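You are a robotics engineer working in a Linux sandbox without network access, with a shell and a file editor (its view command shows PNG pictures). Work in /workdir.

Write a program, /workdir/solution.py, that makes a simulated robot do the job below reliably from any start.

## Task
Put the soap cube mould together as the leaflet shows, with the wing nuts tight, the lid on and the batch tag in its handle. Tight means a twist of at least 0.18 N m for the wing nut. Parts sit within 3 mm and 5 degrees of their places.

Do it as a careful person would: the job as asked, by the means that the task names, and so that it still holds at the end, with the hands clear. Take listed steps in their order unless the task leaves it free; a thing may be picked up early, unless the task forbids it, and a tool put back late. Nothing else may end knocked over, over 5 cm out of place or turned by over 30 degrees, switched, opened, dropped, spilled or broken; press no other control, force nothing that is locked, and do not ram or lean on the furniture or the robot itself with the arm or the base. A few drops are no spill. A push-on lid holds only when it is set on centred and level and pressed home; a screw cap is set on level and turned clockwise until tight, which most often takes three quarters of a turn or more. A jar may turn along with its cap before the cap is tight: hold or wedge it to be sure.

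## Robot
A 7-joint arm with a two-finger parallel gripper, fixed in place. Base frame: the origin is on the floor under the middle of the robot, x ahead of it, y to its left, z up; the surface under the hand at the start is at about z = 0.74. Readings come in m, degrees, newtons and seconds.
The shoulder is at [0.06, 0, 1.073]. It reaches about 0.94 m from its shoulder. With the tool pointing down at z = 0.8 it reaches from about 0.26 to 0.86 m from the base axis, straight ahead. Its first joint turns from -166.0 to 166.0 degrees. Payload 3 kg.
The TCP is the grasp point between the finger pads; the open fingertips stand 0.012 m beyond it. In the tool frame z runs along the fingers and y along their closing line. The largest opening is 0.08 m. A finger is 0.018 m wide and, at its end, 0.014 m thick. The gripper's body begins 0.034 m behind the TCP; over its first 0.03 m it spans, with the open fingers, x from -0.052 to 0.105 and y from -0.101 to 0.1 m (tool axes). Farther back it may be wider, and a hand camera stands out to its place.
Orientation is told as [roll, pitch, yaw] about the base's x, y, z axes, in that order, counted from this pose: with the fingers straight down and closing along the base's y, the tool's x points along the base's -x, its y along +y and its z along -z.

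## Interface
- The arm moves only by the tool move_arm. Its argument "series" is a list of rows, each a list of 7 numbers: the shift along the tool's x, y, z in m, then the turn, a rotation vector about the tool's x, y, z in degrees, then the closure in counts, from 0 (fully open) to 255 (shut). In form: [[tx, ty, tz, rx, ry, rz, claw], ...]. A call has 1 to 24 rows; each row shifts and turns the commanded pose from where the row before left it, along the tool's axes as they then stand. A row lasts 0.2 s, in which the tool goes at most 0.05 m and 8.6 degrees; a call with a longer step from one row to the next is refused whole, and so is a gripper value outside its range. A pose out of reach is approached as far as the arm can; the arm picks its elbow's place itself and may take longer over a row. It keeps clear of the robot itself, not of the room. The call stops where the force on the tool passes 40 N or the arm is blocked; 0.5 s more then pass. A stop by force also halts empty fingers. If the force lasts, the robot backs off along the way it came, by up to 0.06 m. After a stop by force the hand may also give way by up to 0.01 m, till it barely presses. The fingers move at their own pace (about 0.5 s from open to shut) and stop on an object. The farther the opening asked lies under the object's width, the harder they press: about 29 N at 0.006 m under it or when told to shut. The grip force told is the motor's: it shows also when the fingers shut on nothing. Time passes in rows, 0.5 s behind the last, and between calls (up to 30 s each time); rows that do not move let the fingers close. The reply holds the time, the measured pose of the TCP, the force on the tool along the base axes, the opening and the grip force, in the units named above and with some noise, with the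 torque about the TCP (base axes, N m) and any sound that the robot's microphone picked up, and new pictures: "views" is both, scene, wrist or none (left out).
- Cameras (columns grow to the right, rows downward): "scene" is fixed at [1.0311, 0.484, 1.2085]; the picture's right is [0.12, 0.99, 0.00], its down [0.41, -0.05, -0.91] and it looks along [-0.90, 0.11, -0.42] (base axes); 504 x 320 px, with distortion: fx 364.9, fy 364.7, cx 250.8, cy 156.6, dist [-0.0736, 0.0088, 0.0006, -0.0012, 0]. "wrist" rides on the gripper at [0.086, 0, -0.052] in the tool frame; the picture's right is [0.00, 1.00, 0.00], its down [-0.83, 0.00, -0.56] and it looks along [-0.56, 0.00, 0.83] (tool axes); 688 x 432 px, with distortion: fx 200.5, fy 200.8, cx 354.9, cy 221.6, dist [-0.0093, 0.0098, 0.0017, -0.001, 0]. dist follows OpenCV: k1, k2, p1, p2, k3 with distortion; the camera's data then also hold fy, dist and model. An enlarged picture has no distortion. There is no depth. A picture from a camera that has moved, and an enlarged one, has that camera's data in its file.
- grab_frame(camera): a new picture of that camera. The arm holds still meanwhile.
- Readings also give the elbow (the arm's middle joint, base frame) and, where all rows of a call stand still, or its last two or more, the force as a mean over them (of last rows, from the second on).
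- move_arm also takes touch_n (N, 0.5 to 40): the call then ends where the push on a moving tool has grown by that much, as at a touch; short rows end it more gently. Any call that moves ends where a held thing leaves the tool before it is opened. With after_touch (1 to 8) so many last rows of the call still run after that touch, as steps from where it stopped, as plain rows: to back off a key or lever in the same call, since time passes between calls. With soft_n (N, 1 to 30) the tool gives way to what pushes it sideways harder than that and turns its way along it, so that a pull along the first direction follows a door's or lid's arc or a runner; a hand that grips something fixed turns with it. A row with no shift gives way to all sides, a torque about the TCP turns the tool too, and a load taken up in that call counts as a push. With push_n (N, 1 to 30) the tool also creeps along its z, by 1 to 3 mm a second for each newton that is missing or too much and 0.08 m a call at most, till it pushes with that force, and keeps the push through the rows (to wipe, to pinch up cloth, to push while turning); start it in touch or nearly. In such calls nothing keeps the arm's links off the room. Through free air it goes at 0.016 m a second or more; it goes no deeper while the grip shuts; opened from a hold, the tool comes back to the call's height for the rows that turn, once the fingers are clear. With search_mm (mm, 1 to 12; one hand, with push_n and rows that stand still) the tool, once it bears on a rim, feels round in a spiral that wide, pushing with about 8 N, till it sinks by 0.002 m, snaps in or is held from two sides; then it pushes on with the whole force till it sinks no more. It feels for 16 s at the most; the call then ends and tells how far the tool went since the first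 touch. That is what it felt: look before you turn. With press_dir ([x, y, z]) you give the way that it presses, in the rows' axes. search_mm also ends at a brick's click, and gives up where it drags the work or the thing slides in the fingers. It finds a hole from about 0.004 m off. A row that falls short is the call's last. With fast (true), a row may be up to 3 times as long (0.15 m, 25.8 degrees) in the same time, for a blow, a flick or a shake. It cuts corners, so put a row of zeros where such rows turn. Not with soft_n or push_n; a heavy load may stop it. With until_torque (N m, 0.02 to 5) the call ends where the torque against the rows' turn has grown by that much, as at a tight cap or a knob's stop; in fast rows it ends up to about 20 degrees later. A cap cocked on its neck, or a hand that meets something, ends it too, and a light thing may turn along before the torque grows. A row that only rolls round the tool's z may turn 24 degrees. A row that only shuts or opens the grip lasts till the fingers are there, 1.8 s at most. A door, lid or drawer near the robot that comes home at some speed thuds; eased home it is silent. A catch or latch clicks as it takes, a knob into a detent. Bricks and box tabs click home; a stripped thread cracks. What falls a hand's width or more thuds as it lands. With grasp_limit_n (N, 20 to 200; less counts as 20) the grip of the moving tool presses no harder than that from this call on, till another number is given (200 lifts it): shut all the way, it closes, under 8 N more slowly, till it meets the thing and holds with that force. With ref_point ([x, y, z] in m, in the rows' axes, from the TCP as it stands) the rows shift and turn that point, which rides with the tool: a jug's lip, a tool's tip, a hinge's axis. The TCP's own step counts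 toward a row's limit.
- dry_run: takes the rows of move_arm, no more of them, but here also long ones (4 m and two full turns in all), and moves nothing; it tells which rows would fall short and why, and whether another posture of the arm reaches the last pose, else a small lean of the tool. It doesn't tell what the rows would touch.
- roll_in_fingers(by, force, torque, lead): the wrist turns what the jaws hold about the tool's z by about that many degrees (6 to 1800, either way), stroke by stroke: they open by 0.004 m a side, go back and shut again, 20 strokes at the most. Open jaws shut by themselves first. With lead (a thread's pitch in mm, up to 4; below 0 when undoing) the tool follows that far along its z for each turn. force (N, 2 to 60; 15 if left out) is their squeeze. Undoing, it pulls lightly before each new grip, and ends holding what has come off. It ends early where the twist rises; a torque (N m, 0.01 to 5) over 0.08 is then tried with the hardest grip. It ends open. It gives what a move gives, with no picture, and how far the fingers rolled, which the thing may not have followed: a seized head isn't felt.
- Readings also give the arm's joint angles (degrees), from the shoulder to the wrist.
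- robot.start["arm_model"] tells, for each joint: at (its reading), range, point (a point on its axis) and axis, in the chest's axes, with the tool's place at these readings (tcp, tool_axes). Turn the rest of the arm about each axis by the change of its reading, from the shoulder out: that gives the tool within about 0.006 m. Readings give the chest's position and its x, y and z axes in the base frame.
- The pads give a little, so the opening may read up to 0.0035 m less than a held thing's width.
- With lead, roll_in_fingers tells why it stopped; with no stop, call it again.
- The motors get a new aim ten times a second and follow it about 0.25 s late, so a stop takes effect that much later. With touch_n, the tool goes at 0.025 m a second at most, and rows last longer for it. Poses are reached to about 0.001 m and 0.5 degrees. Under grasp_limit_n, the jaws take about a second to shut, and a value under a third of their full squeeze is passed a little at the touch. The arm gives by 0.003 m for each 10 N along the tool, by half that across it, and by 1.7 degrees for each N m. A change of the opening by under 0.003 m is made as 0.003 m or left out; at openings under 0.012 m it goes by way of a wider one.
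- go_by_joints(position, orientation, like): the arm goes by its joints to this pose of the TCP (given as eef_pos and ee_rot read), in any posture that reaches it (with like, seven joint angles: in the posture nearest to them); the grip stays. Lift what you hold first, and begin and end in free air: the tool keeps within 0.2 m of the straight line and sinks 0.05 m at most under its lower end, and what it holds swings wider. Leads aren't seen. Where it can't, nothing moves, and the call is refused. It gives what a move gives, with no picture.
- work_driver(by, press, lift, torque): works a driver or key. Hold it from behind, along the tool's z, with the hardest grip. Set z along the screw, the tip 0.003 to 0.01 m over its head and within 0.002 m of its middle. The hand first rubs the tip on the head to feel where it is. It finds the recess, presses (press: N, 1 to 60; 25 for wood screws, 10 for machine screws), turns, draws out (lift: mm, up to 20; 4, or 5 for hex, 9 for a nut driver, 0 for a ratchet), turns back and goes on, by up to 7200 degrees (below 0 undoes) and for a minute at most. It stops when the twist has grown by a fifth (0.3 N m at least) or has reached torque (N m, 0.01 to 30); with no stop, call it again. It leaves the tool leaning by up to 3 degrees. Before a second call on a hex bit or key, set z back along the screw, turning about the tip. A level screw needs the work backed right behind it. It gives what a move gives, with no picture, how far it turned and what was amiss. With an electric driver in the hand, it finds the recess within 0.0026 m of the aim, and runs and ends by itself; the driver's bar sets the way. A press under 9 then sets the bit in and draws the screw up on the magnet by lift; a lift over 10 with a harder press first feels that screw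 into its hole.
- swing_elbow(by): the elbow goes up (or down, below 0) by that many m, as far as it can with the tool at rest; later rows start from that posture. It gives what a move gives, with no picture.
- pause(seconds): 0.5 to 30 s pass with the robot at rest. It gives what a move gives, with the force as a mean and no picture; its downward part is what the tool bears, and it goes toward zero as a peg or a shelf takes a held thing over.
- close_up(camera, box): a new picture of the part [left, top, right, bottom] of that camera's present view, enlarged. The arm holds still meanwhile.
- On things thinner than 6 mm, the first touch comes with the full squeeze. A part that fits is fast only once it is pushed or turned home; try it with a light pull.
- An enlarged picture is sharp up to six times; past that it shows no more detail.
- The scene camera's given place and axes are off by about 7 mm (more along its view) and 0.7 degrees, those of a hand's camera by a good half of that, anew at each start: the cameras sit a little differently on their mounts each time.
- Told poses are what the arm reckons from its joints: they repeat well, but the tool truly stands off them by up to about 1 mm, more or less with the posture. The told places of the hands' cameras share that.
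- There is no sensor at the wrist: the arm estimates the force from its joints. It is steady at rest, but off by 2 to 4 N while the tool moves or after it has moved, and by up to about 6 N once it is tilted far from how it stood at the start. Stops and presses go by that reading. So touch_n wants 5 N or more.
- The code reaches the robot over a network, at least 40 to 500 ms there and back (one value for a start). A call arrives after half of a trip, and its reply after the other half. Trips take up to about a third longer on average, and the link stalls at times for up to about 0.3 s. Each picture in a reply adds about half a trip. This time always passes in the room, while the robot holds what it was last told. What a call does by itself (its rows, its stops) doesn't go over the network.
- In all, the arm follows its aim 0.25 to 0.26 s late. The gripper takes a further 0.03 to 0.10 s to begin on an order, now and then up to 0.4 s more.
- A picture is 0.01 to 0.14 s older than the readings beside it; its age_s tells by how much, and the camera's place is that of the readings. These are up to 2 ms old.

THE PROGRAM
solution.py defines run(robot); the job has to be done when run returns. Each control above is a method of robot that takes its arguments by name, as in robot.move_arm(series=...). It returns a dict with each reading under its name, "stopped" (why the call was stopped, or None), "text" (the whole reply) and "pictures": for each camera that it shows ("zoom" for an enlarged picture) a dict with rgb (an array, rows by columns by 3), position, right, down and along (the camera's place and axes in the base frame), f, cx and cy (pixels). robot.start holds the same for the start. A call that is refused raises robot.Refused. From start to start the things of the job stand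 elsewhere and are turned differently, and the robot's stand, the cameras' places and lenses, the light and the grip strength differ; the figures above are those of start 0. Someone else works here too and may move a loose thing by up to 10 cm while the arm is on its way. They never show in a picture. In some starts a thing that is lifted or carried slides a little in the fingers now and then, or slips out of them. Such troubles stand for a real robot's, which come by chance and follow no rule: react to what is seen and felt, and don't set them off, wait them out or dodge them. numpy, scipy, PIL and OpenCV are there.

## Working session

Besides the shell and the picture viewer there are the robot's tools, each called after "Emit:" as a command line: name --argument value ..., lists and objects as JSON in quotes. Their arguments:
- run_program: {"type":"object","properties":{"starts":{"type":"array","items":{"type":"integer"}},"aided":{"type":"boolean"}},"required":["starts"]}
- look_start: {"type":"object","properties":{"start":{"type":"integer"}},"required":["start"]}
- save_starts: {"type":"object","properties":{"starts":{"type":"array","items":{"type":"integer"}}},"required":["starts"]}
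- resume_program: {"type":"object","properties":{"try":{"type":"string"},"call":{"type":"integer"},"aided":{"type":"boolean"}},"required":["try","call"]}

Start 0 reads:
t: 0.0
eef_pos: [0.1502, 0.4441, 1.0718]
ee_rot: [0.0, 0.0, -0.1]
wrist_force: [0.0, 0.0, 0.0]
wrist_torque: [0.0, 0.0, 0.0]
gripper_width: 0.0799
gripper_force: 0.0
joint angles: [77.4, -16.1, 1.1, 136.2, 0.3, 60.0, 78.4]
elbow: [0.0572, -0.0079, 1.3989]
chest position: [-0.0001, 0.0, 1.0729]
chest axes: [[1.0, -0.0004, 0.0], [0.0004, 1.0, 0.0], [0.0, 0.0, 1.0]]
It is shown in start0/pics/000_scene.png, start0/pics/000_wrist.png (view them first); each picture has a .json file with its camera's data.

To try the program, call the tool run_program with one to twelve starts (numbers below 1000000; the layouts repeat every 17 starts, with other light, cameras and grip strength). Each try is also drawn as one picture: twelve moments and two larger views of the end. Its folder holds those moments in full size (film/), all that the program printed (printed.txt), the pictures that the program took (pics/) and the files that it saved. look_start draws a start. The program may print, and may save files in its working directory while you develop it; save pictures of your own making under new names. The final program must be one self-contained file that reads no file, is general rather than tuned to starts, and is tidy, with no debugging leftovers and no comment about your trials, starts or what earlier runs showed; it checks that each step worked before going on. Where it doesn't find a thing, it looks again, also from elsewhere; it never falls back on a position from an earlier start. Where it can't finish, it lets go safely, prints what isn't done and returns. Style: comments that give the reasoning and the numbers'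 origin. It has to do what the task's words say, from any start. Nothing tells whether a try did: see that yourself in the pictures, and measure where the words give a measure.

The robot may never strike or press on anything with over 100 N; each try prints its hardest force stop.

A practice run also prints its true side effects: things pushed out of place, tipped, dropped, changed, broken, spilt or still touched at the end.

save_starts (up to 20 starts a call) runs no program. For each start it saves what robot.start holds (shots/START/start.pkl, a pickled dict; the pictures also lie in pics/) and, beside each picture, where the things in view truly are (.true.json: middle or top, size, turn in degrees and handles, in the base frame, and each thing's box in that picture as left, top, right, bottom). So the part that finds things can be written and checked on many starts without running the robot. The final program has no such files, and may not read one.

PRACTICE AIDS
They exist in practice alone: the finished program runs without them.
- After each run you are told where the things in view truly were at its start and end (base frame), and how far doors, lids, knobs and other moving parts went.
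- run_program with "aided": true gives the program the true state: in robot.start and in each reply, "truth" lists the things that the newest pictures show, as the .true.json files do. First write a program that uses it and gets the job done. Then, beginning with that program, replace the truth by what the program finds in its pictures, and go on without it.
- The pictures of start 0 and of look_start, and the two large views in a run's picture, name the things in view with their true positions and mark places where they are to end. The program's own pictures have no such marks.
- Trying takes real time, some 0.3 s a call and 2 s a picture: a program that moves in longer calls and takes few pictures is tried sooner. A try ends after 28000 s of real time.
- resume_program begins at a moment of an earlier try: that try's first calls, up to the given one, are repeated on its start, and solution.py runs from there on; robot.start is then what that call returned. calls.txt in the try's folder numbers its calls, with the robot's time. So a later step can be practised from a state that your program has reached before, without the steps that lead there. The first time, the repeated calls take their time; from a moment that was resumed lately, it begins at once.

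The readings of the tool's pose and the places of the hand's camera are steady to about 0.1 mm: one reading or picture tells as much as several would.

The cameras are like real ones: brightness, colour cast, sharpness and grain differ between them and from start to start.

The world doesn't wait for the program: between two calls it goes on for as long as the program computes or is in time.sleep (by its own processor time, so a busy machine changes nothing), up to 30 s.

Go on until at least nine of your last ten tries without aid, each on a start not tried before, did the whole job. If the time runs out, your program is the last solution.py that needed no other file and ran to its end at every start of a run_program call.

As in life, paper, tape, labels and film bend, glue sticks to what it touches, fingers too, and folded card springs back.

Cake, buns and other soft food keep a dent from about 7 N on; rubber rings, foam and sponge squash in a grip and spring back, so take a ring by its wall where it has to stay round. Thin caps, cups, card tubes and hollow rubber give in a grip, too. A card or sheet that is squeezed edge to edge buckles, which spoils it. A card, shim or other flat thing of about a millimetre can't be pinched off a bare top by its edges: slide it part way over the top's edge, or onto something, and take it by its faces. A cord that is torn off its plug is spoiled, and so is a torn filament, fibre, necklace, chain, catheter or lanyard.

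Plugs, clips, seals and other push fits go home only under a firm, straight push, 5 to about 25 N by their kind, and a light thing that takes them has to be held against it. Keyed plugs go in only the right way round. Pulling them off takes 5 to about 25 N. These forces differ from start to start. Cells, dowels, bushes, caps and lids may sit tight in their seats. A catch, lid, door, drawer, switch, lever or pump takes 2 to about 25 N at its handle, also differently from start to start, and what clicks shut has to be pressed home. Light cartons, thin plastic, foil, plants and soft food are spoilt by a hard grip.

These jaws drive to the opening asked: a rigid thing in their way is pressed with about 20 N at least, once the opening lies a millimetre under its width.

```bash
cd /workdir; ls -laR . | head -50; cat start0/pics/*.json; nproc; free -g; python3 -c "import numpy, scipy, cv2, PIL; print(numpy.__version__, scipy.__version__, cv2.__version__, PIL.__version__)"; python3 --version
```

```text
.:
total 16
drwxr-xr-x  4 agent agent 4096 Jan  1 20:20 .
drwxr-xr-x 22 root  root  4096 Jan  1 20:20 ..
drwxr-xr-x  2 agent agent 4096 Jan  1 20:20 pics
drwxr-xr-x  3 agent agent 4096 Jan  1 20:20 start0

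./pics:
total 8
drwxr-xr-x 2 agent agent 4096 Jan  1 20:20 .
drwxr-xr-x 4 agent agent 4096 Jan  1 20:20 ..

./start0:
total 12
drwxr-xr-x 3 agent agent 4096 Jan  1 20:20 .
drwxr-xr-x 4 agent agent 4096 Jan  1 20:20 ..
drwxr-xr-x 2 agent agent 4096 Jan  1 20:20 pics

./start0/pics:
total 652
drwxr-xr-x 2 agent agent   4096 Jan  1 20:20 .
drwxr-xr-x 3 agent agent   4096 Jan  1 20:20 ..
-rw-r--r-- 1 agent agent    274 Jan  1  1970 000_scene.json
-rw-r--r-- 1 agent agent 275359 Jan  1  1970 000_scene.png
-rw-r--r-- 1 agent agent    275 Jan  1  1970 000_wrist.json
-rw-r--r-- 1 agent agent 371481 Jan  1  1970 000_wrist.png
{"position": [1.0311, 0.484, 1.2085], "right": [0.1165, 0.9932, 0.0], "down": [0.4125, -0.0484, -0.9097], "along": [-0.9035, 0.106, -0.4153], "f": 364.9, "cx": 250.8, "cy": 156.6, "fy": 364.7, "dist": [-0.0736, 0.0088, 0.0006, -0.0012, 0], "model": "radial", "age_s": 0.111}{"position": [0.0638, 0.4427, 1.1234], "right": [0.0019, 1.0, -0.0015], "down": [0.8269, -0.0008, 0.5624], "along": [0.5624, -0.0023, -0.8269], "f": 200.5, "cx": 354.9, "cy": 221.6, "fy": 200.8, "dist": [-0.0093, 0.0098, 0.0017, -0.001, 0], "model": "radial", "age_s": 0.017}2
               total        used        free      shared  buff/cache   available
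Mem:               3           0           3           0           0           3
Swap:              0           0           0
2.3.5 1.16.1 4.12.0 12.3.0
Python 3.13.15
```

View /workdir/start0/pics/000_scene.png

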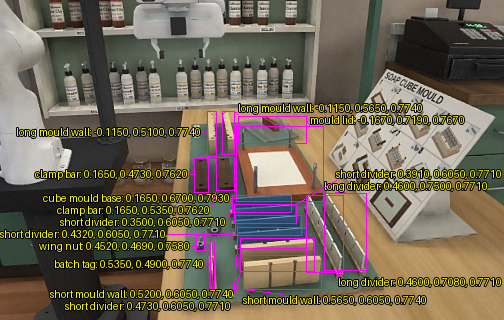

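View /workdir/start0/pics/000_wrist.png

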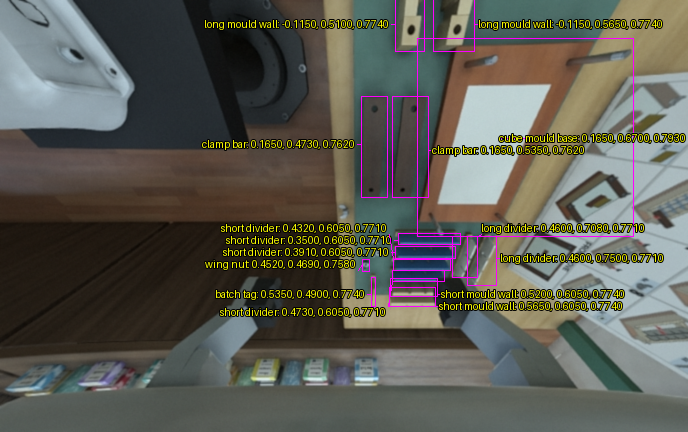

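Emit:
save_starts --starts '[0,1,2,3,4,5,6,7,8,9,10,11,12,13,14,15,16]'

```text
shots/0: start.pkl, pics/000_scene.true.json, pics/000_wrist.true.json
shots/1: start.pkl, pics/000_scene.true.json, pics/000_wrist.true.json
shots/2: start.pkl, pics/000_scene.true.json, pics/000_wrist.true.json
shots/3: start.pkl, pics/000_scene.true.json, pics/000_wrist.true.json
shots/4: start.pkl, pics/000_scene.true.json, pics/000_wrist.true.json
shots/5: start.pkl, pics/000_scene.true.json, pics/000_wrist.true.json
shots/6: start.pkl, pics/000_scene.true.json, pics/000_wrist.true.json
shots/7: start.pkl, pics/000_scene.true.json, pics/000_wrist.true.json
shots/8: start.pkl, pics/000_scene.true.json, pics/000_wrist.true.json
shots/9: start.pkl, pics/000_scene.true.json, pics/000_wrist.true.json
shots/10: start.pkl, pics/000_scene.true.json, pics/000_wrist.true.json
shots/11: start.pkl, pics/000_scene.true.json, pics/000_wrist.true.json
shots/12: start.pkl, pics/000_scene.true.json, pics/000_wrist.true.json
shots/13: start.pkl, pics/000_scene.true.json, pics/000_wrist.true.json
shots/14: start.pkl, pics/000_scene.true.json, pics/000_wrist.true.json
shots/15: start.pkl, pics/000_scene.true.json, pics/000_wrist.true.json
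shots/16: start.pkl, pics/000_scene.true.json, pics/000_wrist.true.json
```

Emit:
look_start --start 1

```text
t: 0.0
eef_pos: [0.281, 0.4073, 1.0526]
ee_rot: [0.0, 0.0, 0.0]
wrist_force: [0.0, 0.0, 0.0]
wrist_torque: [0.0, 0.0, 0.0]
gripper_width: 0.08
gripper_force: 0.1
joint angles: [60.9, -13.2, 0.6, 136.1, 0.2, 57.0, 61.4]
elbow: [0.0629, 0.008, 1.3988]
chest position: [0.0001, -0.0001, 1.0731]
chest axes: [[1.0, -0.0004, 0.0], [0.0004, 1.0, 0.0], [0.0, 0.0, 1.0]]
pictures: runs/002_start1/pics/000_scene.png, runs/002_start1/pics/000_wrist.png
```

```bash
cd /workdir; cat shots/0/pics/000_scene.true.json; echo; python3 -c "
import pickle
d=pickle.load(open('shots/0/start.pkl','rb'))
for k,v in d.items():
    if k=='pictures':
        for c,p in v.items():
            print(c,{a:(b.shape if a=='rgb' else b) for a,b in p.items()})
    else: print(k,repr(v))
"; ls -R shots/0 runs
```

```text
{"time_s": 0.0, "things": [{"name": "cube mould base", "centre": [0.165, 0.67, 0.793], "size": [0.29, 0.18, 0.088], "yaw": 0.0, "tilt": 0, "foot_top_z": [0.749, 0.837], "box": [236, 126, 323, 201]}, {"name": "long mould wall", "centre": [-0.115, 0.565, 0.774], "size": [0.276, 0.02, 0.05], "yaw": 0.0, "tilt": 0, "foot_top_z": [0.749, 0.799], "box": [222, 111, 234, 154]}, {"name": "short mould wall", "centre": [0.52, 0.605, 0.774], "size": [0.13, 0.012, 0.05], "yaw": -90.0, "tilt": 0, "foot_top_z": [0.749, 0.799], "box": [240, 238, 314, 271]}, {"name": "long divider", "centre": [0.46, 0.75, 0.771], "size": [0.207, 0.003, 0.044], "yaw": 0.0, "tilt": 0, "foot_top_z": [0.749, 0.793], "box": [324, 193, 366, 270]}, {"name": "clamp bar", "centre": [0.165, 0.535, 0.762], "size": [0.036, 0.172, 0.01], "yaw": 90.0, "tilt": 0, "foot_top_z": [0.757, 0.767], "box": [216, 157, 234, 190]}, {"name":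 "long mould wall", "centre": [-0.115, 0.51, 0.774], "size": [0.276, 0.02, 0.05], "yaw": 180.0, "tilt": 0, "foot_top_z": [0.749, 0.799], "box": [207, 111, 216, 156]}, {"name": "short mould wall", "centre": [0.565, 0.605, 0.774], "size": [0.13, 0.012, 0.05], "yaw": 90.0, "tilt": 0, "foot_top_z": [0.749, 0.799], "box": [243, 255, 321, 289]}, {"name": "long divider", "centre": [0.46, 0.708, 0.771], "size": [0.207, 0.003, 0.044], "yaw": 0.0, "tilt": 0, "foot_top_z": [0.749, 0.793], "box": [306, 195, 343, 272]}, {"name": "clamp bar", "centre": [0.165, 0.473, 0.762], "size": [0.036, 0.172, 0.01], "yaw": 90.0, "tilt": 0, "foot_top_z": [0.757, 0.767], "box": [194, 158, 208, 192]}, {"name": "short divider", "centre": [0.35, 0.605, 0.771], "size": [0.13, 0.003, 0.044], "yaw": 90.0, "tilt": 0, "foot_top_z": [0.749, 0.793], "box": [232, 195, 291, 212]}, {"name": "short divider", "centre": [0.391, 0.605, 0.771], "size": [0.13, 0.003, 0.044], "yaw": 90.0, "tilt": 0, "foot_top_z": [0.749, 0.793], "box": [234, 204, 296, 223]}, {"name": "short divider", "centre": [0.432, 0.605, 0.771], "size": [0.13, 0.003, 0.044], "yaw": 90.0, "tilt": 0, "foot_top_z": [0.749, 0.793], "box": [235, 215, 301, 235]}, {"name": "short divider", "centre": [0.473, 0.605, 0.771], "size": [0.13, 0.003, 0.044], "yaw": 90.0, "tilt": 0, "foot_top_z": [0.749, 0.793], "box": [237, 227, 306, 248]}, {"name": "mould lid", "centre": [-0.167, 0.719, 0.767], "size": [0.209, 0.16, 0.036], "yaw": 18.0, "tilt": 0, "foot_top_z": [0.749, 0.785], "box": [238, 116, 306, 143]}, {"name": "batch tag", "centre": [0.535, 0.49, 0.774], "size": [0.074, 0.002, 0.05], "yaw": 0.0, "tilt": 0, "foot_top_z": [0.749, 0.799], "box": [210, 241, 214, 288]}, {"name": "wing nut", "centre": [0.452, 0.469, 0.758], "size": [0.033, 0.017, 0.019], "yaw":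 166.0, "tilt": 0, "foot_top_z": [0.749, 0.768], "box": [196, 235, 204, 250]}]}
stopped None
text 't: 0.0\neef_pos: [0.1502, 0.4441, 1.0718]\nee_rot: [0.0, 0.0, -0.1]\nwrist_force: [0.0, 0.0, 0.0]\nwrist_torque: [0.0, 0.0, 0.0]\ngripper_width: 0.0799\ngripper_force: 0.0\njoint angles: [77.4, -16.1, 1.1, 136.2, 0.3, 60.0, 78.4]\nelbow: [0.0572, -0.0079, 1.3989]\nchest position: [-0.0001, 0.0, 1.0729]\nchest axes: [[1.0, -0.0004, 0.0], [0.0004, 1.0, 0.0], [0.0, 0.0, 1.0]]'
t 0.0
eef_pos [0.1502, 0.4441, 1.0718]
ee_rot [0.0, 0.0, -0.1]
wrist_force [0.0, 0.0, 0.0]
wrist_torque [0.0, 0.0, 0.0]
gripper_width 0.0799
gripper_force 0.0
joint angles [77.4, -16.1, 1.1, 136.2, 0.3, 60.0, 78.4]
elbow [0.0572, -0.0079, 1.3989]
chest position [-0.0001, 0.0, 1.0729]
chest axes [[1.0, -0.0004, 0.0], [0.0004, 1.0, 0.0], [0.0, 0.0, 1.0]]
scene {'position': array([1.0311, 0.484 , 1.2085]), 'right': array([0.1165, 0.9932, 0.    ]), 'down': array([ 0.4125, -0.0484, -0.9097]), 'along': array([-0.9035,  0.106 , -0.4153]), 'f': 364.9, 'cx': 250.8, 'cy': 156.6, 'fy': 364.7, 'dist': array([-0.0736,  0.0088,  0.0006, -0.0012,  0.    ]), 'model': 'radial', 'age_s': 0.111, 'rgb': (320, 504, 3)}
wrist {'position': array([0.0638, 0.4427, 1.1234]), 'right': array([ 0.0019,  1.    , -0.0015]), 'down': array([ 8.269e-01, -8.000e-04,  5.624e-01]), 'along': array([ 0.5624, -0.0023, -0.8269]), 'f': 200.5, 'cx': 354.9, 'cy': 221.6, 'fy': 200.8, 'dist': array([-0.0093,  0.0098,  0.0017, -0.001 ,  0.    ]), 'model': 'radial', 'age_s': 0.017, 'rgb': (432, 688, 3)}
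arm_model {'at': [77.44, -16.14, 1.08, 136.16, 0.33, 59.99, 78.37], 'range': [[-164.0, 164.0], [-99.0, 99.0], [-164.0, 164.0], [6.0, 174.0], [-164.0, 164.0], [-33.0, 179.0], [-209.0, 119.0]], 'point': [[0.06, 0.0, 0.0], [0.06, 0.0, 0.0], [0.0409, -0.0857, 0.3035], [0.0566, -0.0081, 0.3265], [0.1319, 0.358, 0.2058], [0.1319, 0.358, 0.2058], [0.1497, 0.4442, 0.0987]], 'axis': [[0.0, 0.0, 1.0], [-0.9761, 0.2175, 0.0], [-0.0605, -0.2713, 0.9606], [-0.9798, 0.1998, -0.0052], [0.1755, 0.8478, -0.5004], [-0.9793, 0.2026, -0.0003], [0.0002, -0.0004, -1.0]], 'slides': [False, False, False, False, False, False, False], 'tcp': [0.1498, 0.4441, -0.0013], 'tool_axes': [[-1.0, 0.0009, -0.0002], [0.0009, 1.0, -0.0004], [0.0002, -0.0004, -1.0]]}
runs:
002_start1

runs/002_start1:
pics

runs/002_start1/pics:
000_scene.json
000_scene.png
000_wrist.json
000_wrist.png

shots/0:
pics
start.pkl

shots/0/pics:
000_scene.json
000_scene.png
000_scene.true.json
000_wrist.json
000_wrist.png
000_wrist.true.json
```

View /workdir/runs/002_start1/pics/000_scene.png

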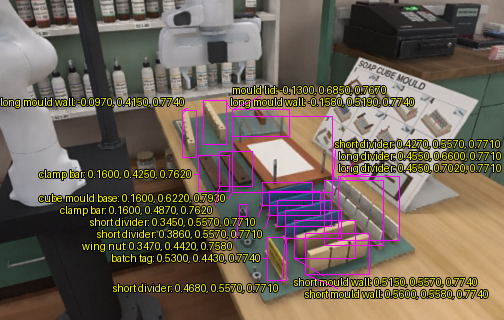

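View /workdir/runs/002_start1/pics/000_wrist.png

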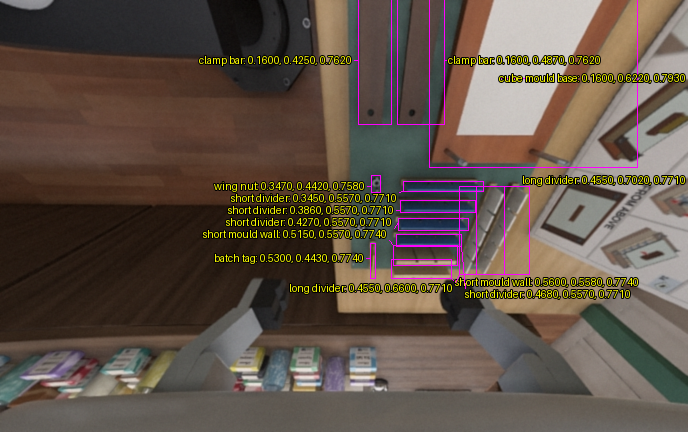

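```bash
cd /workdir; python3 -c "
import pickle, json, numpy as np
from PIL import Image
ims=[];ws=[]
for s in range(17):
    d=pickle.load(open(f'shots/{s}/start.pkl','rb'))
    ims.append(d['pictures']['scene']['rgb']); ws.append(d['pictures']['wrist']['rgb'])
    print('=====',s,d['eef_pos'],d['ee_rot'],d['joint angles'],d['chest position'], d['arm_model']['point'][0], d['pictures']['scene']['position'],d['pictures']['scene']['rgb'].shape,d['pictures']['scene']['f'], d['pictures']['wrist']['f'], d['pictures']['wrist']['rgb'].shape)
    th={}
    for c in ['scene','wrist']:
        for t in json.load(open(f'shots/{s}/pics/000_{c}.true.json'))['things']:
            th[(t['name'],tuple(t['centre']))]=t
    for k in sorted(th): 
        t=th[k]; print('  ',t['name'],t['centre'],t['yaw'],t['tilt'], t['size'] if s<2 else '', {a:b for a,b in t.items() if a not in ('name','centre','size','yaw','tilt','foot_top_z','box')} or '')
W=Image.new('RGB',(504*3,320*3))
for i in range(9): W.paste(Image.fromarray(ims[i]),((i%3)*504,(i//3)*320))
W.save('m1.png')
W=Image.new('RGB',(504*3,320*3))
for i in range(8): W.paste(Image.fromarray(ims[i+9]),((i%3)*504,(i//3)*320))
W.save('m2.png')
" > truth_list.txt; head -150 truth_list.txt; grep ==== truth_list.txt
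```

```text
===== 0 [0.1502, 0.4441, 1.0718] [0.0, 0.0, -0.1] [77.4, -16.1, 1.1, 136.2, 0.3, 60.0, 78.4] [-0.0001, 0.0, 1.0729] [0.06, 0.0, 0.0] [1.0311 0.484  1.2085] (320, 504, 3) 364.9 200.5 (432, 688, 3)
   batch tag [0.535, 0.49, 0.774] 0.0 0 [0.074, 0.002, 0.05] 
   clamp bar [0.165, 0.473, 0.762] 90.0 0 [0.036, 0.172, 0.01] 
   clamp bar [0.165, 0.535, 0.762] 90.0 0 [0.036, 0.172, 0.01] 
   cube mould base [0.165, 0.67, 0.793] 0.0 0 [0.29, 0.18, 0.088] 
   long divider [0.46, 0.708, 0.771] 0.0 0 [0.207, 0.003, 0.044] 
   long divider [0.46, 0.75, 0.771] 0.0 0 [0.207, 0.003, 0.044] 
   long mould wall [-0.115, 0.51, 0.774] 180.0 0 [0.276, 0.02, 0.05] 
   long mould wall [-0.115, 0.565, 0.774] 0.0 0 [0.276, 0.02, 0.05] 
   mould lid [-0.167, 0.719, 0.767] 18.0 0 [0.209, 0.16, 0.036] 
   short divider [0.35, 0.605, 0.771] 90.0 0 [0.13, 0.003, 0.044] 
   short divider [0.391, 0.605, 0.771] 90.0 0 [0.13, 0.003, 0.044] 
   short divider [0.432, 0.605, 0.771] 90.0 0 [0.13, 0.003, 0.044] 
   short divider [0.473, 0.605, 0.771] 90.0 0 [0.13, 0.003, 0.044] 
   short mould wall [0.52, 0.605, 0.774] -90.0 0 [0.13, 0.012, 0.05] 
   short mould wall [0.565, 0.605, 0.774] 90.0 0 [0.13, 0.012, 0.05] 
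   wing nut [0.452, 0.469, 0.758] 166.0 0 [0.033, 0.017, 0.019] 
===== 1 [0.281, 0.4073, 1.0526] [0.0, 0.0, 0.0] [60.9, -13.2, 0.6, 136.1, 0.2, 57.0, 61.4] [0.0001, -0.0001, 1.0731] [0.06, 0.0, 0.0] [0.9709 0.2181 1.2647] (320, 504, 3) 353.8 200.5 (432, 688, 3)
   batch tag [0.53, 0.443, 0.774] 0.0 0 [0.074, 0.002, 0.05] 
   clamp bar [0.16, 0.425, 0.762] 90.0 0 [0.036, 0.172, 0.01] 
   clamp bar [0.16, 0.487, 0.762] 90.0 0 [0.036, 0.172, 0.01] 
   cube mould base [0.16, 0.622, 0.793] 0.0 0 [0.29, 0.18, 0.088] 
   long divider [0.455, 0.66, 0.771] 0.0 0 [0.207, 0.003, 0.044] 
   long divider [0.455, 0.702, 0.771] 0.0 0 [0.207, 0.003, 0.044] 
   long mould wall [-0.158, 0.519, 0.774] -3.0 0 [0.276, 0.02, 0.05] 
   long mould wall [-0.097, 0.415, 0.774] -8.0 0 [0.276, 0.02, 0.05] 
   mould lid [-0.13, 0.685, 0.767] -8.0 0 [0.209, 0.16, 0.036] 
   short divider [0.345, 0.557, 0.771] 90.0 0 [0.13, 0.003, 0.044] 
   short divider [0.386, 0.557, 0.771] 90.0 0 [0.13, 0.003, 0.044] 
   short divider [0.427, 0.557, 0.771] 90.0 0 [0.13, 0.003, 0.044] 
   short divider [0.468, 0.557, 0.771] 90.0 0 [0.13, 0.003, 0.044] 
   short mould wall [0.515, 0.557, 0.774] -90.0 0 [0.13, 0.012, 0.05] 
   short mould wall [0.56, 0.558, 0.774] 90.0 0 [0.13, 0.012, 0.05] 
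   wing nut [0.347, 0.442, 0.758] -175.0 0 [0.033, 0.017, 0.019] 
===== 2 [0.1363, 0.4092, 1.0125] [-0.1, 0.0, 0.0] [77.9, -18.3, 1.5, 147.6, 0.6, 50.8, 78.9] [-0.0001, -0.0001, 1.0729] [0.06, 0.0, 0.0] [ 0.7574 -0.0725  1.0726] (320, 504, 3) 405.6 200.5 (432, 688, 3)
   batch tag [0.55, 0.531, 0.774] -1.0 0  
   clamp bar [0.18, 0.524, 0.762] 89.0 0  
   clamp bar [0.182, 0.586, 0.762] 89.0 0  
   cube mould base [0.185, 0.721, 0.793] -1.0 0  
   long divider [0.481, 0.751, 0.771] -1.0 0  
   long divider [0.482, 0.793, 0.771] -1.0 0  
   long mould wall [-0.143, 0.581, 0.774] 1.0 0  
   long mould wall [-0.098, 0.623, 0.774] -1.0 0  
   mould lid [-0.099, 0.748, 0.767] -1.0 0  
   short divider [0.368, 0.651, 0.771] 89.0 0  
   short divider [0.409, 0.65, 0.771] 89.0 0  
   short divider [0.45, 0.649, 0.771] 89.0 0  
   short divider [0.491, 0.648, 0.771] 89.0 0  
   short mould wall [0.538, 0.647, 0.774] -91.0 0  
   short mould wall [0.583, 0.646, 0.774] 89.0 0  
   wing nut [0.471, 0.488, 0.758] -170.0 0  
===== 3 [-0.0733, 0.396, 1.0634] [0.0, 0.0, 0.0] [90.5, -23.1, 17.1, 142.8, 7.7, 59.5, 102.4] [0.0, -0.0001, 1.0731] [0.06, 0.0, 0.0] [1.002  0.4829 1.091 ] (320, 504, 3) 369.9 200.5 (432, 688, 3)
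   batch tag [0.482, 0.49, 0.774] -1.0 0  
   clamp bar [0.112, 0.481, 0.762] 89.0 0  
   clamp bar [0.113, 0.543, 0.762] 89.0 0  
   cube mould base [0.116, 0.678, 0.793] -1.0 0  
   long divider [0.412, 0.71, 0.771] -1.0 0  
   long divider [0.413, 0.752, 0.771] -1.0 0  
   long mould wall [-0.21, 0.469, 0.774] 171.0 0  
   long mould wall [-0.166, 0.579, 0.774] -1.0 0  
   mould lid [-0.188, 0.718, 0.767] -179.0 0  
   short divider [0.299, 0.609, 0.771] 89.0 0  
   short divider [0.34, 0.608, 0.771] 89.0 0  
   short divider [0.381, 0.607, 0.771] 89.0 0  
   short divider [0.422, 0.606, 0.771] 89.0 0  
   short mould wall [0.469, 0.605, 0.774] -91.0 0  
   short mould wall [0.515, 0.604, 0.774] 89.0 0  
   wing nut [0.247, 0.5, 0.758] 89.0 0  
===== 4 [-0.1753, 0.451, 1.0663] [0.0, 0.0, 0.0] [111.8, -6.3, 5.6, 126.6, 0.7, 59.6, 117.0] [-0.0001, 0.0002, 1.0732] [0.06, 0.0, 0.0] [0.8827 0.167  1.2994] (320, 504, 3) 361.5 200.5 (432, 688, 3)
   batch tag [0.485, 0.428, 0.774] -1.0 0  
   clamp bar [0.114, 0.419, 0.762] 89.0 0  
   clamp bar [0.116, 0.481, 0.762] 89.0 0  
   cube mould base [0.118, 0.616, 0.793] -1.0 0  
   long divider [0.414, 0.648, 0.771] -1.0 0  
   long divider [0.415, 0.69, 0.771] -1.0 0  
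   long mould wall [-0.26, 0.462, 0.774] 176.0 0  
   long mould wall [-0.164, 0.516, 0.774] -1.0 0  
   mould lid [-0.259, 0.663, 0.767] 10.0 0  
   short divider [0.302, 0.547, 0.771] 89.0 0  
   short divider [0.343, 0.546, 0.771] 89.0 0  
   short divider [0.384, 0.546, 0.771] 89.0 0  
   short divider [0.425, 0.545, 0.771] 89.0 0  
   short mould wall [0.472, 0.544, 0.774] -91.0 0  
   short mould wall [0.517, 0.543, 0.774] 89.0 0  
   wing nut [0.235, 0.385, 0.758] -34.0 0  
===== 5 [0.2595, 0.477, 1.065] [0.0, 0.0, -0.1] [65.9, -4.8, 1.4, 125.1, 0.1, 59.6, 67.4] [-0.0, -0.0001, 1.0729] [0.06, 0.0, 0.0] [0.9631 0.1676 1.1811] (320, 504, 3) 405.6 200.5 (432, 688, 3)
   batch tag [0.516, 0.445, 0.774] 1.0 0  
   clamp bar [0.145, 0.484, 0.762] 91.0 0  
   clamp bar [0.146, 0.422, 0.762] 91.0 0  
   cube mould base [0.143, 0.619, 0.793] 1.0 0  
   long divider [0.436, 0.704, 0.771] 1.0 0  
   long divider [0.437, 0.662, 0.771] 1.0 0  
   long mould wall [-0.189, 0.524, 0.774] 0.0 0  
   long mould wall [-0.135, 0.454, 0.774] -179.0 0  
   mould lid [-0.143, 0.634, 0.767] 1.0 0  
   short divider [0.329, 0.557, 0.771] 91.0 0  
   short divider [0.37, 0.558, 0.771] 91.0 0  
   short divider [0.411, 0.559, 0.771] 91.0 0  
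   short divider [0.452, 0.559, 0.771] 91.0 0  
   short mould wall [0.498, 0.56, 0.774] -89.0 0  
   short mould wall [0.544, 0.561, 0.774] 91.0 0  
   wing nut [0.438, 0.376, 0.747] 168.0 95  
===== 6 [0.4097, 0.2299, 1.0393] [0.0, 0.1, 0.0] [32.9, -20.1, 0.4, 145.0, 0.2, 55.3, 33.2] [0.0001, -0.0002, 1.0728] [0.06, 0.0, 0.0] [1.258  0.1586 1.448 ] (320, 504, 3) 405.6 200.5 (432, 688, 3)
   batch tag [0.535, 0.54, 0.774] 0.0 0  
   clamp bar [0.165, 0.523, 0.762] 90.0 0  
   clamp bar [0.165, 0.585, 0.762] 90.0 0  
   cube mould base [0.165, 0.72, 0.793] 0.0 0  
   long divider [0.46, 0.758, 0.771] 0.0 0  
   long divider [0.46, 0.8, 0.771] 0.0 0  
   long mould wall [-0.212, 0.617, 0.774] 171.0 0  
   long mould wall [-0.082, 0.55, 0.774] -5.0 0  
   mould lid [-0.118, 0.748, 0.767] 176.0 0  
   short divider [0.35, 0.655, 0.771] 90.0 0  
   short divider [0.391, 0.655, 0.771] 90.0 0  
   short divider [0.432, 0.655, 0.771] 90.0 0  
   short divider [0.473, 0.655, 0.771] 90.0 0  
   short mould wall [0.52, 0.655, 0.774] -90.0 0  
   short mould wall [0.565, 0.655, 0.774] 90.0 0  
   wing nut [0.289, 0.57, 0.758] 23.0 0  
===== 7 [-0.03, 0.5129, 1.0534] [0.0, 0.0, 0.0] [30.6, -9.4, 67.4, 125.2, 10.2, 58.8, 92.4] [0.0001, -0.0, 1.0732] [0.06, 0.0, 0.0] [ 1.2062 -0.0525  1.242 ] (320, 504, 3) 405.6 200.5 (432, 688, 3)
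   batch tag [0.507, 0.534, 0.774] -2.0 0  
   clamp bar [0.137, 0.532, 0.762] 88.0 0  
   clamp bar [0.14, 0.594, 0.762] 88.0 0  
   cube mould base [0.145, 0.729, 0.793] -2.0 0  
   long divider [0.441, 0.755, 0.771] -2.0 0  
   long divider [0.443, 0.797, 0.771] -2.0 0  
   long mould wall [-0.141, 0.58, 0.774] 178.0 0  
   long mould wall [-0.139, 0.635, 0.774] -2.0 0  
   mould lid [-0.18, 0.781, 0.767] -94.0 0  
   short divider [0.327, 0.656, 0.771] 88.0 0  
   short divider [0.368, 0.655, 0.771] 88.0 0  
   short divider [0.409, 0.653, 0.771] 88.0 0  
   short divider [0.45, 0.652, 0.771] 88.0 0  
   short mould wall [0.497, 0.65, 0.774] -92.0 0  
   short mould wall [0.542, 0.648, 0.774] 88.0 0  
   wing nut [0.288, 0.494, 0.758] 55.0 0  
===== 8 [-0.0745, 0.4084, 1.061] [0.0, 0.0, 0.0] [88.4, -20.8, 18.8, 141.0, 7.6, 59.0, 102.1] [-0.0002, -0.0002, 1.0729] [0.06, 0.0, 0.0] [0.9977 0.3665 1.1632] (320, 504, 3) 360.7 200.5 (432, 688, 3)
   batch tag [0.47, 0.527, 0.774] 0.0 0  
   clamp bar [0.1, 0.509, 0.762] 90.0 0  
   clamp bar [0.1, 0.571, 0.762] 90.0 0  
   cube mould base [0.1, 0.706, 0.793] 0.0 0  
   long divider [0.394, 0.787, 0.771] 0.0 0  
   long divider [0.395, 0.745, 0.771] 0.0 0  
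   long mould wall [-0.18, 0.6, 0.774] 0.0 0  
   long mould wall [-0.137, 0.505, 0.774] -179.0 0  
   mould lid [-0.182, 0.752, 0.767] 90.0 0  
   short divider [0.285, 0.642, 0.771] 90.0 0  
   short divider [0.326, 0.642, 0.771] 90.0 0  
   short divider [0.367, 0.642, 0.771] 90.0 0  
   short divider [0.408, 0.642, 0.771] 90.0 0  
===== 0 [0.1502, 0.4441, 1.0718] [0.0, 0.0, -0.1] [77.4, -16.1, 1.1, 136.2, 0.3, 60.0, 78.4] [-0.0001, 0.0, 1.0729] [0.06, 0.0, 0.0] [1.0311 0.484  1.2085] (320, 504, 3) 364.9 200.5 (432, 688, 3)
===== 1 [0.281, 0.4073, 1.0526] [0.0, 0.0, 0.0] [60.9, -13.2, 0.6, 136.1, 0.2, 57.0, 61.4] [0.0001, -0.0001, 1.0731] [0.06, 0.0, 0.0] [0.9709 0.2181 1.2647] (320, 504, 3) 353.8 200.5 (432, 688, 3)
===== 2 [0.1363, 0.4092, 1.0125] [-0.1, 0.0, 0.0] [77.9, -18.3, 1.5, 147.6, 0.6, 50.8, 78.9] [-0.0001, -0.0001, 1.0729] [0.06, 0.0, 0.0] [ 0.7574 -0.0725  1.0726] (320, 504, 3) 405.6 200.5 (432, 688, 3)
===== 3 [-0.0733, 0.396, 1.0634] [0.0, 0.0, 0.0] [90.5, -23.1, 17.1, 142.8, 7.7, 59.5, 102.4] [0.0, -0.0001, 1.0731] [0.06, 0.0, 0.0] [1.002  0.4829 1.091 ] (320, 504, 3) 369.9 200.5 (432, 688, 3)
===== 4 [-0.1753, 0.451, 1.0663] [0.0, 0.0, 0.0] [111.8, -6.3, 5.6, 126.6, 0.7, 59.6, 117.0] [-0.0001, 0.0002, 1.0732] [0.06, 0.0, 0.0] [0.8827 0.167  1.2994] (320, 504, 3) 361.5 200.5 (432, 688, 3)
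===== 5 [0.2595, 0.477, 1.065] [0.0, 0.0, -0.1] [65.9, -4.8, 1.4, 125.1, 0.1, 59.6, 67.4] [-0.0, -0.0001, 1.0729] [0.06, 0.0, 0.0] [0.9631 0.1676 1.1811] (320, 504, 3) 405.6 200.5 (432, 688, 3)
===== 6 [0.4097, 0.2299, 1.0393] [0.0, 0.1, 0.0] [32.9, -20.1, 0.4, 145.0, 0.2, 55.3, 33.2] [0.0001, -0.0002, 1.0728] [0.06, 0.0, 0.0] [1.258  0.1586 1.448 ] (320, 504, 3) 405.6 200.5 (432, 688, 3)
===== 7 [-0.03, 0.5129, 1.0534] [0.0, 0.0, 0.0] [30.6, -9.4, 67.4, 125.2, 10.2, 58.8, 92.4] [0.0001, -0.0, 1.0732] [0.06, 0.0, 0.0] [ 1.2062 -0.0525  1.242 ] (320, 504, 3) 405.6 200.5 (432, 688, 3)
===== 8 [-0.0745, 0.4084, 1.061] [0.0, 0.0, 0.0] [88.4, -20.8, 18.8, 141.0, 7.6, 59.0, 102.1] [-0.0002, -0.0002, 1.0729] [0.06, 0.0, 0.0] [0.9977 0.3665 1.1632] (320, 504, 3) 360.7 200.5 (432, 688, 3)
===== 9 [0.5452, 0.0568, 1.0235] [-0.1, 0.0, 0.0] [6.2, -6.8, 0.5, 133.9, -0.1, 52.9, 6.8] [-0.0, 0.0002, 1.0731] [0.06, 0.0, 0.0] [ 0.561  -0.4035  1.058 ] (320, 504, 3) 405.6 200.5 (432, 688, 3)
===== 10 [0.1426, 0.5081, 1.0656] [0.0, 0.0, 0.0] [79.5, -5.2, 1.3, 125.5, 0.1, 59.6, 80.7] [0.0, 0.0, 1.073] [0.06, 0.0, 0.0] [0.9196 0.1356 1.11  ] (320, 504, 3) 368.2 200.5 (432, 688, 3)
===== 11 [0.1467, 0.3543, 1.0829] [0.3, 0.1, -0.1] [76.1, -33.6, 0.1, 149.3, 0.2, 64.0, 76.1] [-0.0001, 0.0, 1.0729] [0.06, 0.0, 0.0] [0.9819 0.1118 1.2116] (320, 504, 3) 383.8 200.5 (432, 688, 3)
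===== 12 [0.1771, 0.3689, 1.068] [0.0, 0.0, 0.0] [71.0, -28.1, 1.3, 147.4, 0.7, 60.7, 71.8] [-0.0001, -0.0001, 1.0729] [0.06, 0.0, 0.0] [1.0186 0.0218 1.1629] (320, 504, 3) 401.5 200.5 (432, 688, 3)
===== 13 [0.1328, 0.4133, 1.0449] [0.0, 0.0, 0.0] [78.4, -20.5, 1.6, 144.4, 0.7, 56.0, 79.5] [0.0, -0.0001, 1.0731] [0.06, 0.0, 0.0] [1.3004 0.2843 1.3812] (320, 504, 3) 405.6 200.5 (432, 688, 3)
===== 14 [-0.0833, 0.4451, 1.0376] [0.0, 0.0, -0.1] [73.0, -13.7, 33.8, 136.5, 9.2, 55.3, 100.8] [0.0001, -0.0001, 1.073] [0.06, 0.0, 0.0] [1.0341 0.4047 1.1255] (320, 504, 3) 393.3 200.5 (432, 688, 3)
===== 15 [0.1505, 0.4066, 1.0411] [0.0, 0.0, 0.0] [75.8, -20.7, 1.6, 145.2, 0.7, 55.5, 76.9] [-0.0003, -0.0001, 1.073] [0.06, 0.0, 0.0] [ 0.9604 -0.3172  1.3395] (320, 504, 3) 405.6 200.5 (432, 688, 3)
===== 16 [-0.0413, 0.4831, 1.0889] [0.0, 0.0, 0.0] [38.9, -19.8, 58.1, 126.6, 18.5, 65.4, 87.5] [0.0, -0.0, 1.073] [0.06, 0.0, 0.0] [ 0.9114 -0.0336  1.141 ] (320, 504, 3) 361.3 200.5 (432, 688, 3)
```

View /workdir/m1.png

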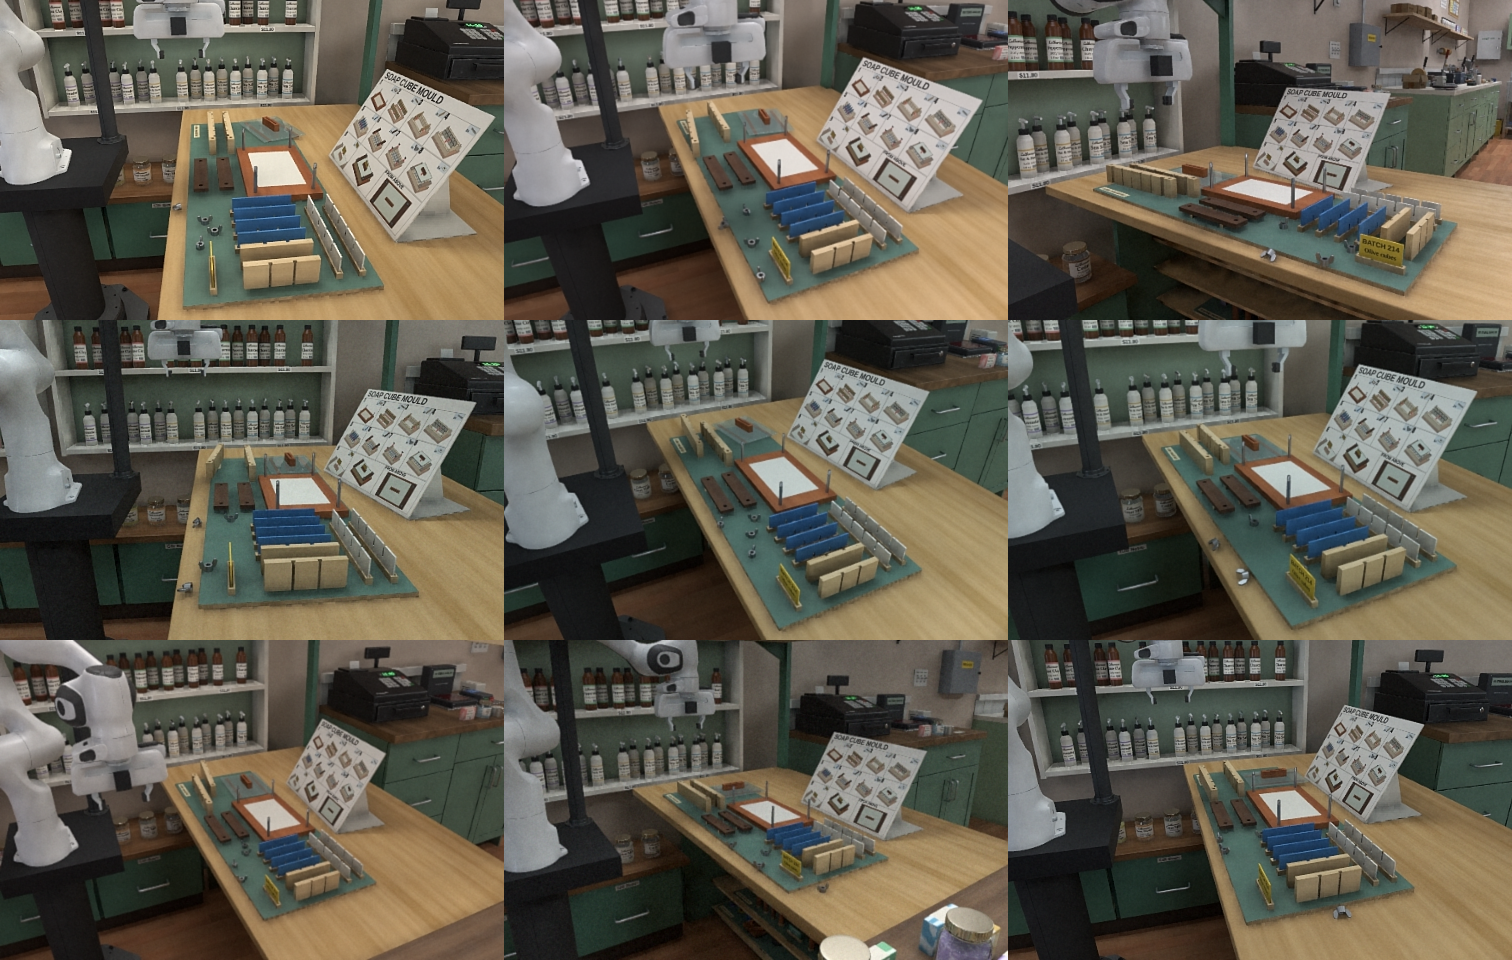

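View /workdir/m2.png

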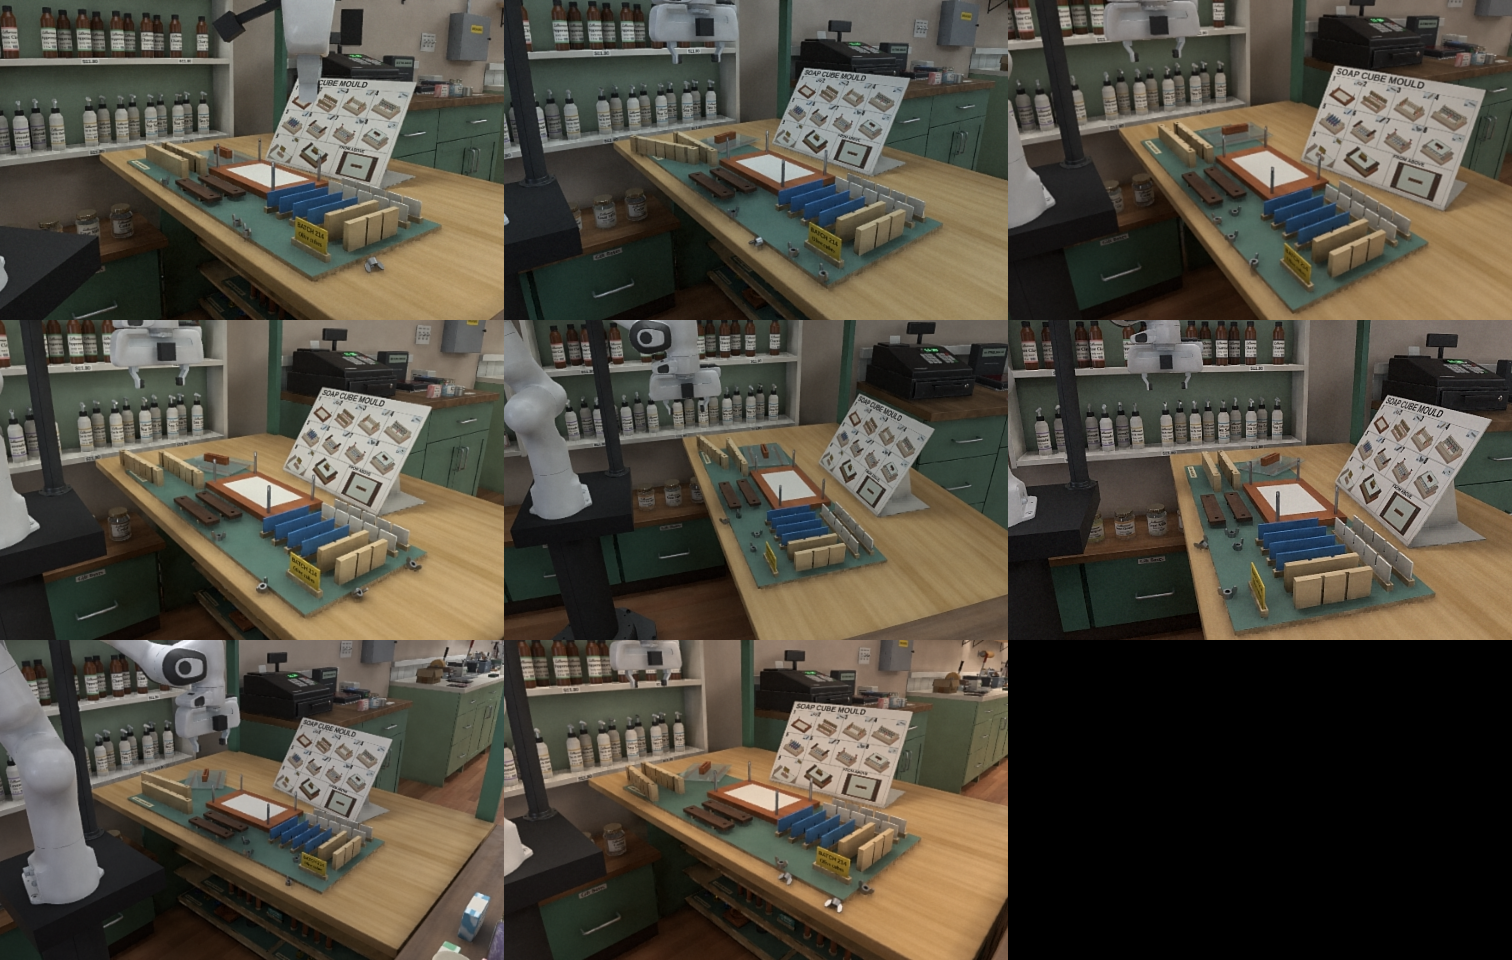

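```bash
cd /workdir; grep -E "====|long mould|lid|nut|base|short mould" truth_list.txt | cut -c1-70 | sed -n 60,200p
cat > solution.py <<'EOF'
import numpy as np
from PIL import Image
def run(robot):
    print(robot.start.get('truth'))
    r=robot.close_up(camera='scene', box=[315,55,490,215])
    print(r['text']); print({k:v for k,v in r['pictures']['zoom'].items() if k!='rgb'}, r['pictures']['zoom']['rgb'].shape)
    for b in ([320,75,405,130],[395,75,485,135],[310,115,395,170],[385,120,475,180],[300,150,385,205],[365,155,455,215]):
        r=robot.close_up(camera='scene', box=b)
        print(r['pictures']['zoom']['rgb'].shape, r['t'])
EOF
```

```text
   long mould wall [-0.139, 0.635, 0.774] -2.0 0  
   mould lid [-0.18, 0.781, 0.767] -94.0 0  
   short mould wall [0.497, 0.65, 0.774] -92.0 0  
   short mould wall [0.542, 0.648, 0.774] 88.0 0  
   wing nut [0.288, 0.494, 0.758] 55.0 0  
===== 8 [-0.0745, 0.4084, 1.061] [0.0, 0.0, 0.0] [88.4, -20.8, 18.8, 1
   cube mould base [0.1, 0.706, 0.793] 0.0 0  
   long mould wall [-0.18, 0.6, 0.774] 0.0 0  
   long mould wall [-0.137, 0.505, 0.774] -179.0 0  
   mould lid [-0.182, 0.752, 0.767] 90.0 0  
   short mould wall [0.455, 0.642, 0.774] -90.0 0  
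   short mould wall [0.5, 0.642, 0.774] 90.0 0  
   wing nut [0.237, 0.586, 0.758] 98.0 0  
===== 9 [0.5452, 0.0568, 1.0235] [-0.1, 0.0, 0.0] [6.2, -6.8, 0.5, 133
   cube mould base [0.411, 0.601, 0.793] -45.0 0  
   long mould wall [0.1, 0.685, 0.774] 135.0 0  
   long mould wall [0.139, 0.724, 0.774] -45.0 0  
   mould lid [0.237, 0.827, 0.767] -47.0 0  
   short mould wall [0.617, 0.304, 0.774] -135.0 0  
   short mould wall [0.649, 0.272, 0.774] 45.0 0  
   wing nut [0.165, 0.527, 0.758] -106.0 0  
===== 10 [0.1426, 0.5081, 1.0656] [0.0, 0.0, 0.0] [79.5, -5.2, 1.3, 12
   cube mould base [0.155, 0.721, 0.793] 0.0 0  
   long mould wall [-0.161, 0.526, 0.774] 24.0 0  
   long mould wall [-0.125, 0.615, 0.774] 0.0 0  
   mould lid [-0.187, 0.769, 0.767] 107.0 0  
   short mould wall [0.51, 0.657, 0.774] -90.0 0  
   short mould wall [0.555, 0.658, 0.774] 90.0 0  
   wing nut [0.421, 0.476, 0.747] -7.0 95  
===== 11 [0.1467, 0.3543, 1.0829] [0.3, 0.1, -0.1] [76.1, -33.6, 0.1, 
   cube mould base [0.2, 0.614, 0.793] 0.0 0  
   long mould wall [-0.079, 0.452, 0.774] -180.0 0  
   long mould wall [-0.079, 0.507, 0.774] 0.0 0  
   mould lid [-0.112, 0.677, 0.767] -92.0 0  
   short mould wall [0.555, 0.552, 0.774] -90.0 0  
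   short mould wall [0.601, 0.553, 0.774] 90.0 0  
   wing nut [0.337, 0.44, 0.758] 90.0 0  
===== 12 [0.1771, 0.3689, 1.068] [0.0, 0.0, 0.0] [71.0, -28.1, 1.3, 14
   cube mould base [0.215, 0.62, 0.793] 0.0 0  
   long mould wall [-0.151, 0.42, 0.774] 4.0 0  
   long mould wall [-0.065, 0.515, 0.774] 0.0 0  
   mould lid [-0.097, 0.665, 0.767] -158.0 0  
   short mould wall [0.57, 0.555, 0.774] -90.0 0  
   short mould wall [0.615, 0.555, 0.774] 90.0 0  
   wing nut [0.355, 0.405, 0.758] -128.0 0  
===== 13 [0.1328, 0.4133, 1.0449] [0.0, 0.0, 0.0] [78.4, -20.5, 1.6, 1
   cube mould base [0.165, 0.72, 0.793] 0.0 0  
   long mould wall [-0.19, 0.533, 0.774] 12.0 0  
   long mould wall [-0.115, 0.615, 0.774] 0.0 0  
   mould lid [-0.134, 0.735, 0.767] -9.0 0  
   short mould wall [0.52, 0.655, 0.774] -90.0 0  
   short mould wall [0.565, 0.655, 0.774] 90.0 0  
   wing nut [0.297, 0.479, 0.751] -116.0 16  
===== 14 [-0.0833, 0.4451, 1.0376] [0.0, 0.0, -0.1] [73.0, -13.7, 33.8
   cube mould base [0.165, 0.72, 0.793] 0.0 0  
   long mould wall [-0.115, 0.56, 0.774] 180.0 0  
   long mould wall [-0.115, 0.615, 0.774] 0.0 0  
   mould lid [-0.19, 0.776, 0.767] 131.0 0  
   short mould wall [0.52, 0.655, 0.774] -90.0 0  
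   short mould wall [0.565, 0.655, 0.774] 90.0 0  
   wing nut [0.3, 0.545, 0.758] 90.0 0  
===== 15 [0.1505, 0.4066, 1.0411] [0.0, 0.0, 0.0] [75.8, -20.7, 1.6, 1
   cube mould base [0.107, 0.63, 0.793] 0.0 0  
   long mould wall [-0.27, 0.539, 0.774] -177.0 0  
   long mould wall [-0.173, 0.47, 0.774] 180.0 0  
   mould lid [-0.245, 0.724, 0.767] -48.0 0  
   short mould wall [0.462, 0.565, 0.774] -90.0 0  
   short mould wall [0.507, 0.565, 0.774] 90.0 0  
   wing nut [0.291, 0.407, 0.758] -127.0 0  
===== 16 [-0.0413, 0.4831, 1.0889] [0.0, 0.0, 0.0] [38.9, -19.8, 58.1,
   cube mould base [0.215, 0.67, 0.793] 0.0 0  
   long mould wall [-0.151, 0.554, 0.774] -3.0 0  
   long mould wall [-0.149, 0.477, 0.774] -10.0 0  
   mould lid [-0.14, 0.731, 0.767] -53.0 0  
   short mould wall [0.57, 0.605, 0.774] -90.0 0  
   short mould wall [0.615, 0.605, 0.774] 90.0 0  
   wing nut [0.641, 0.42, 0.747] 5.0 122  
```

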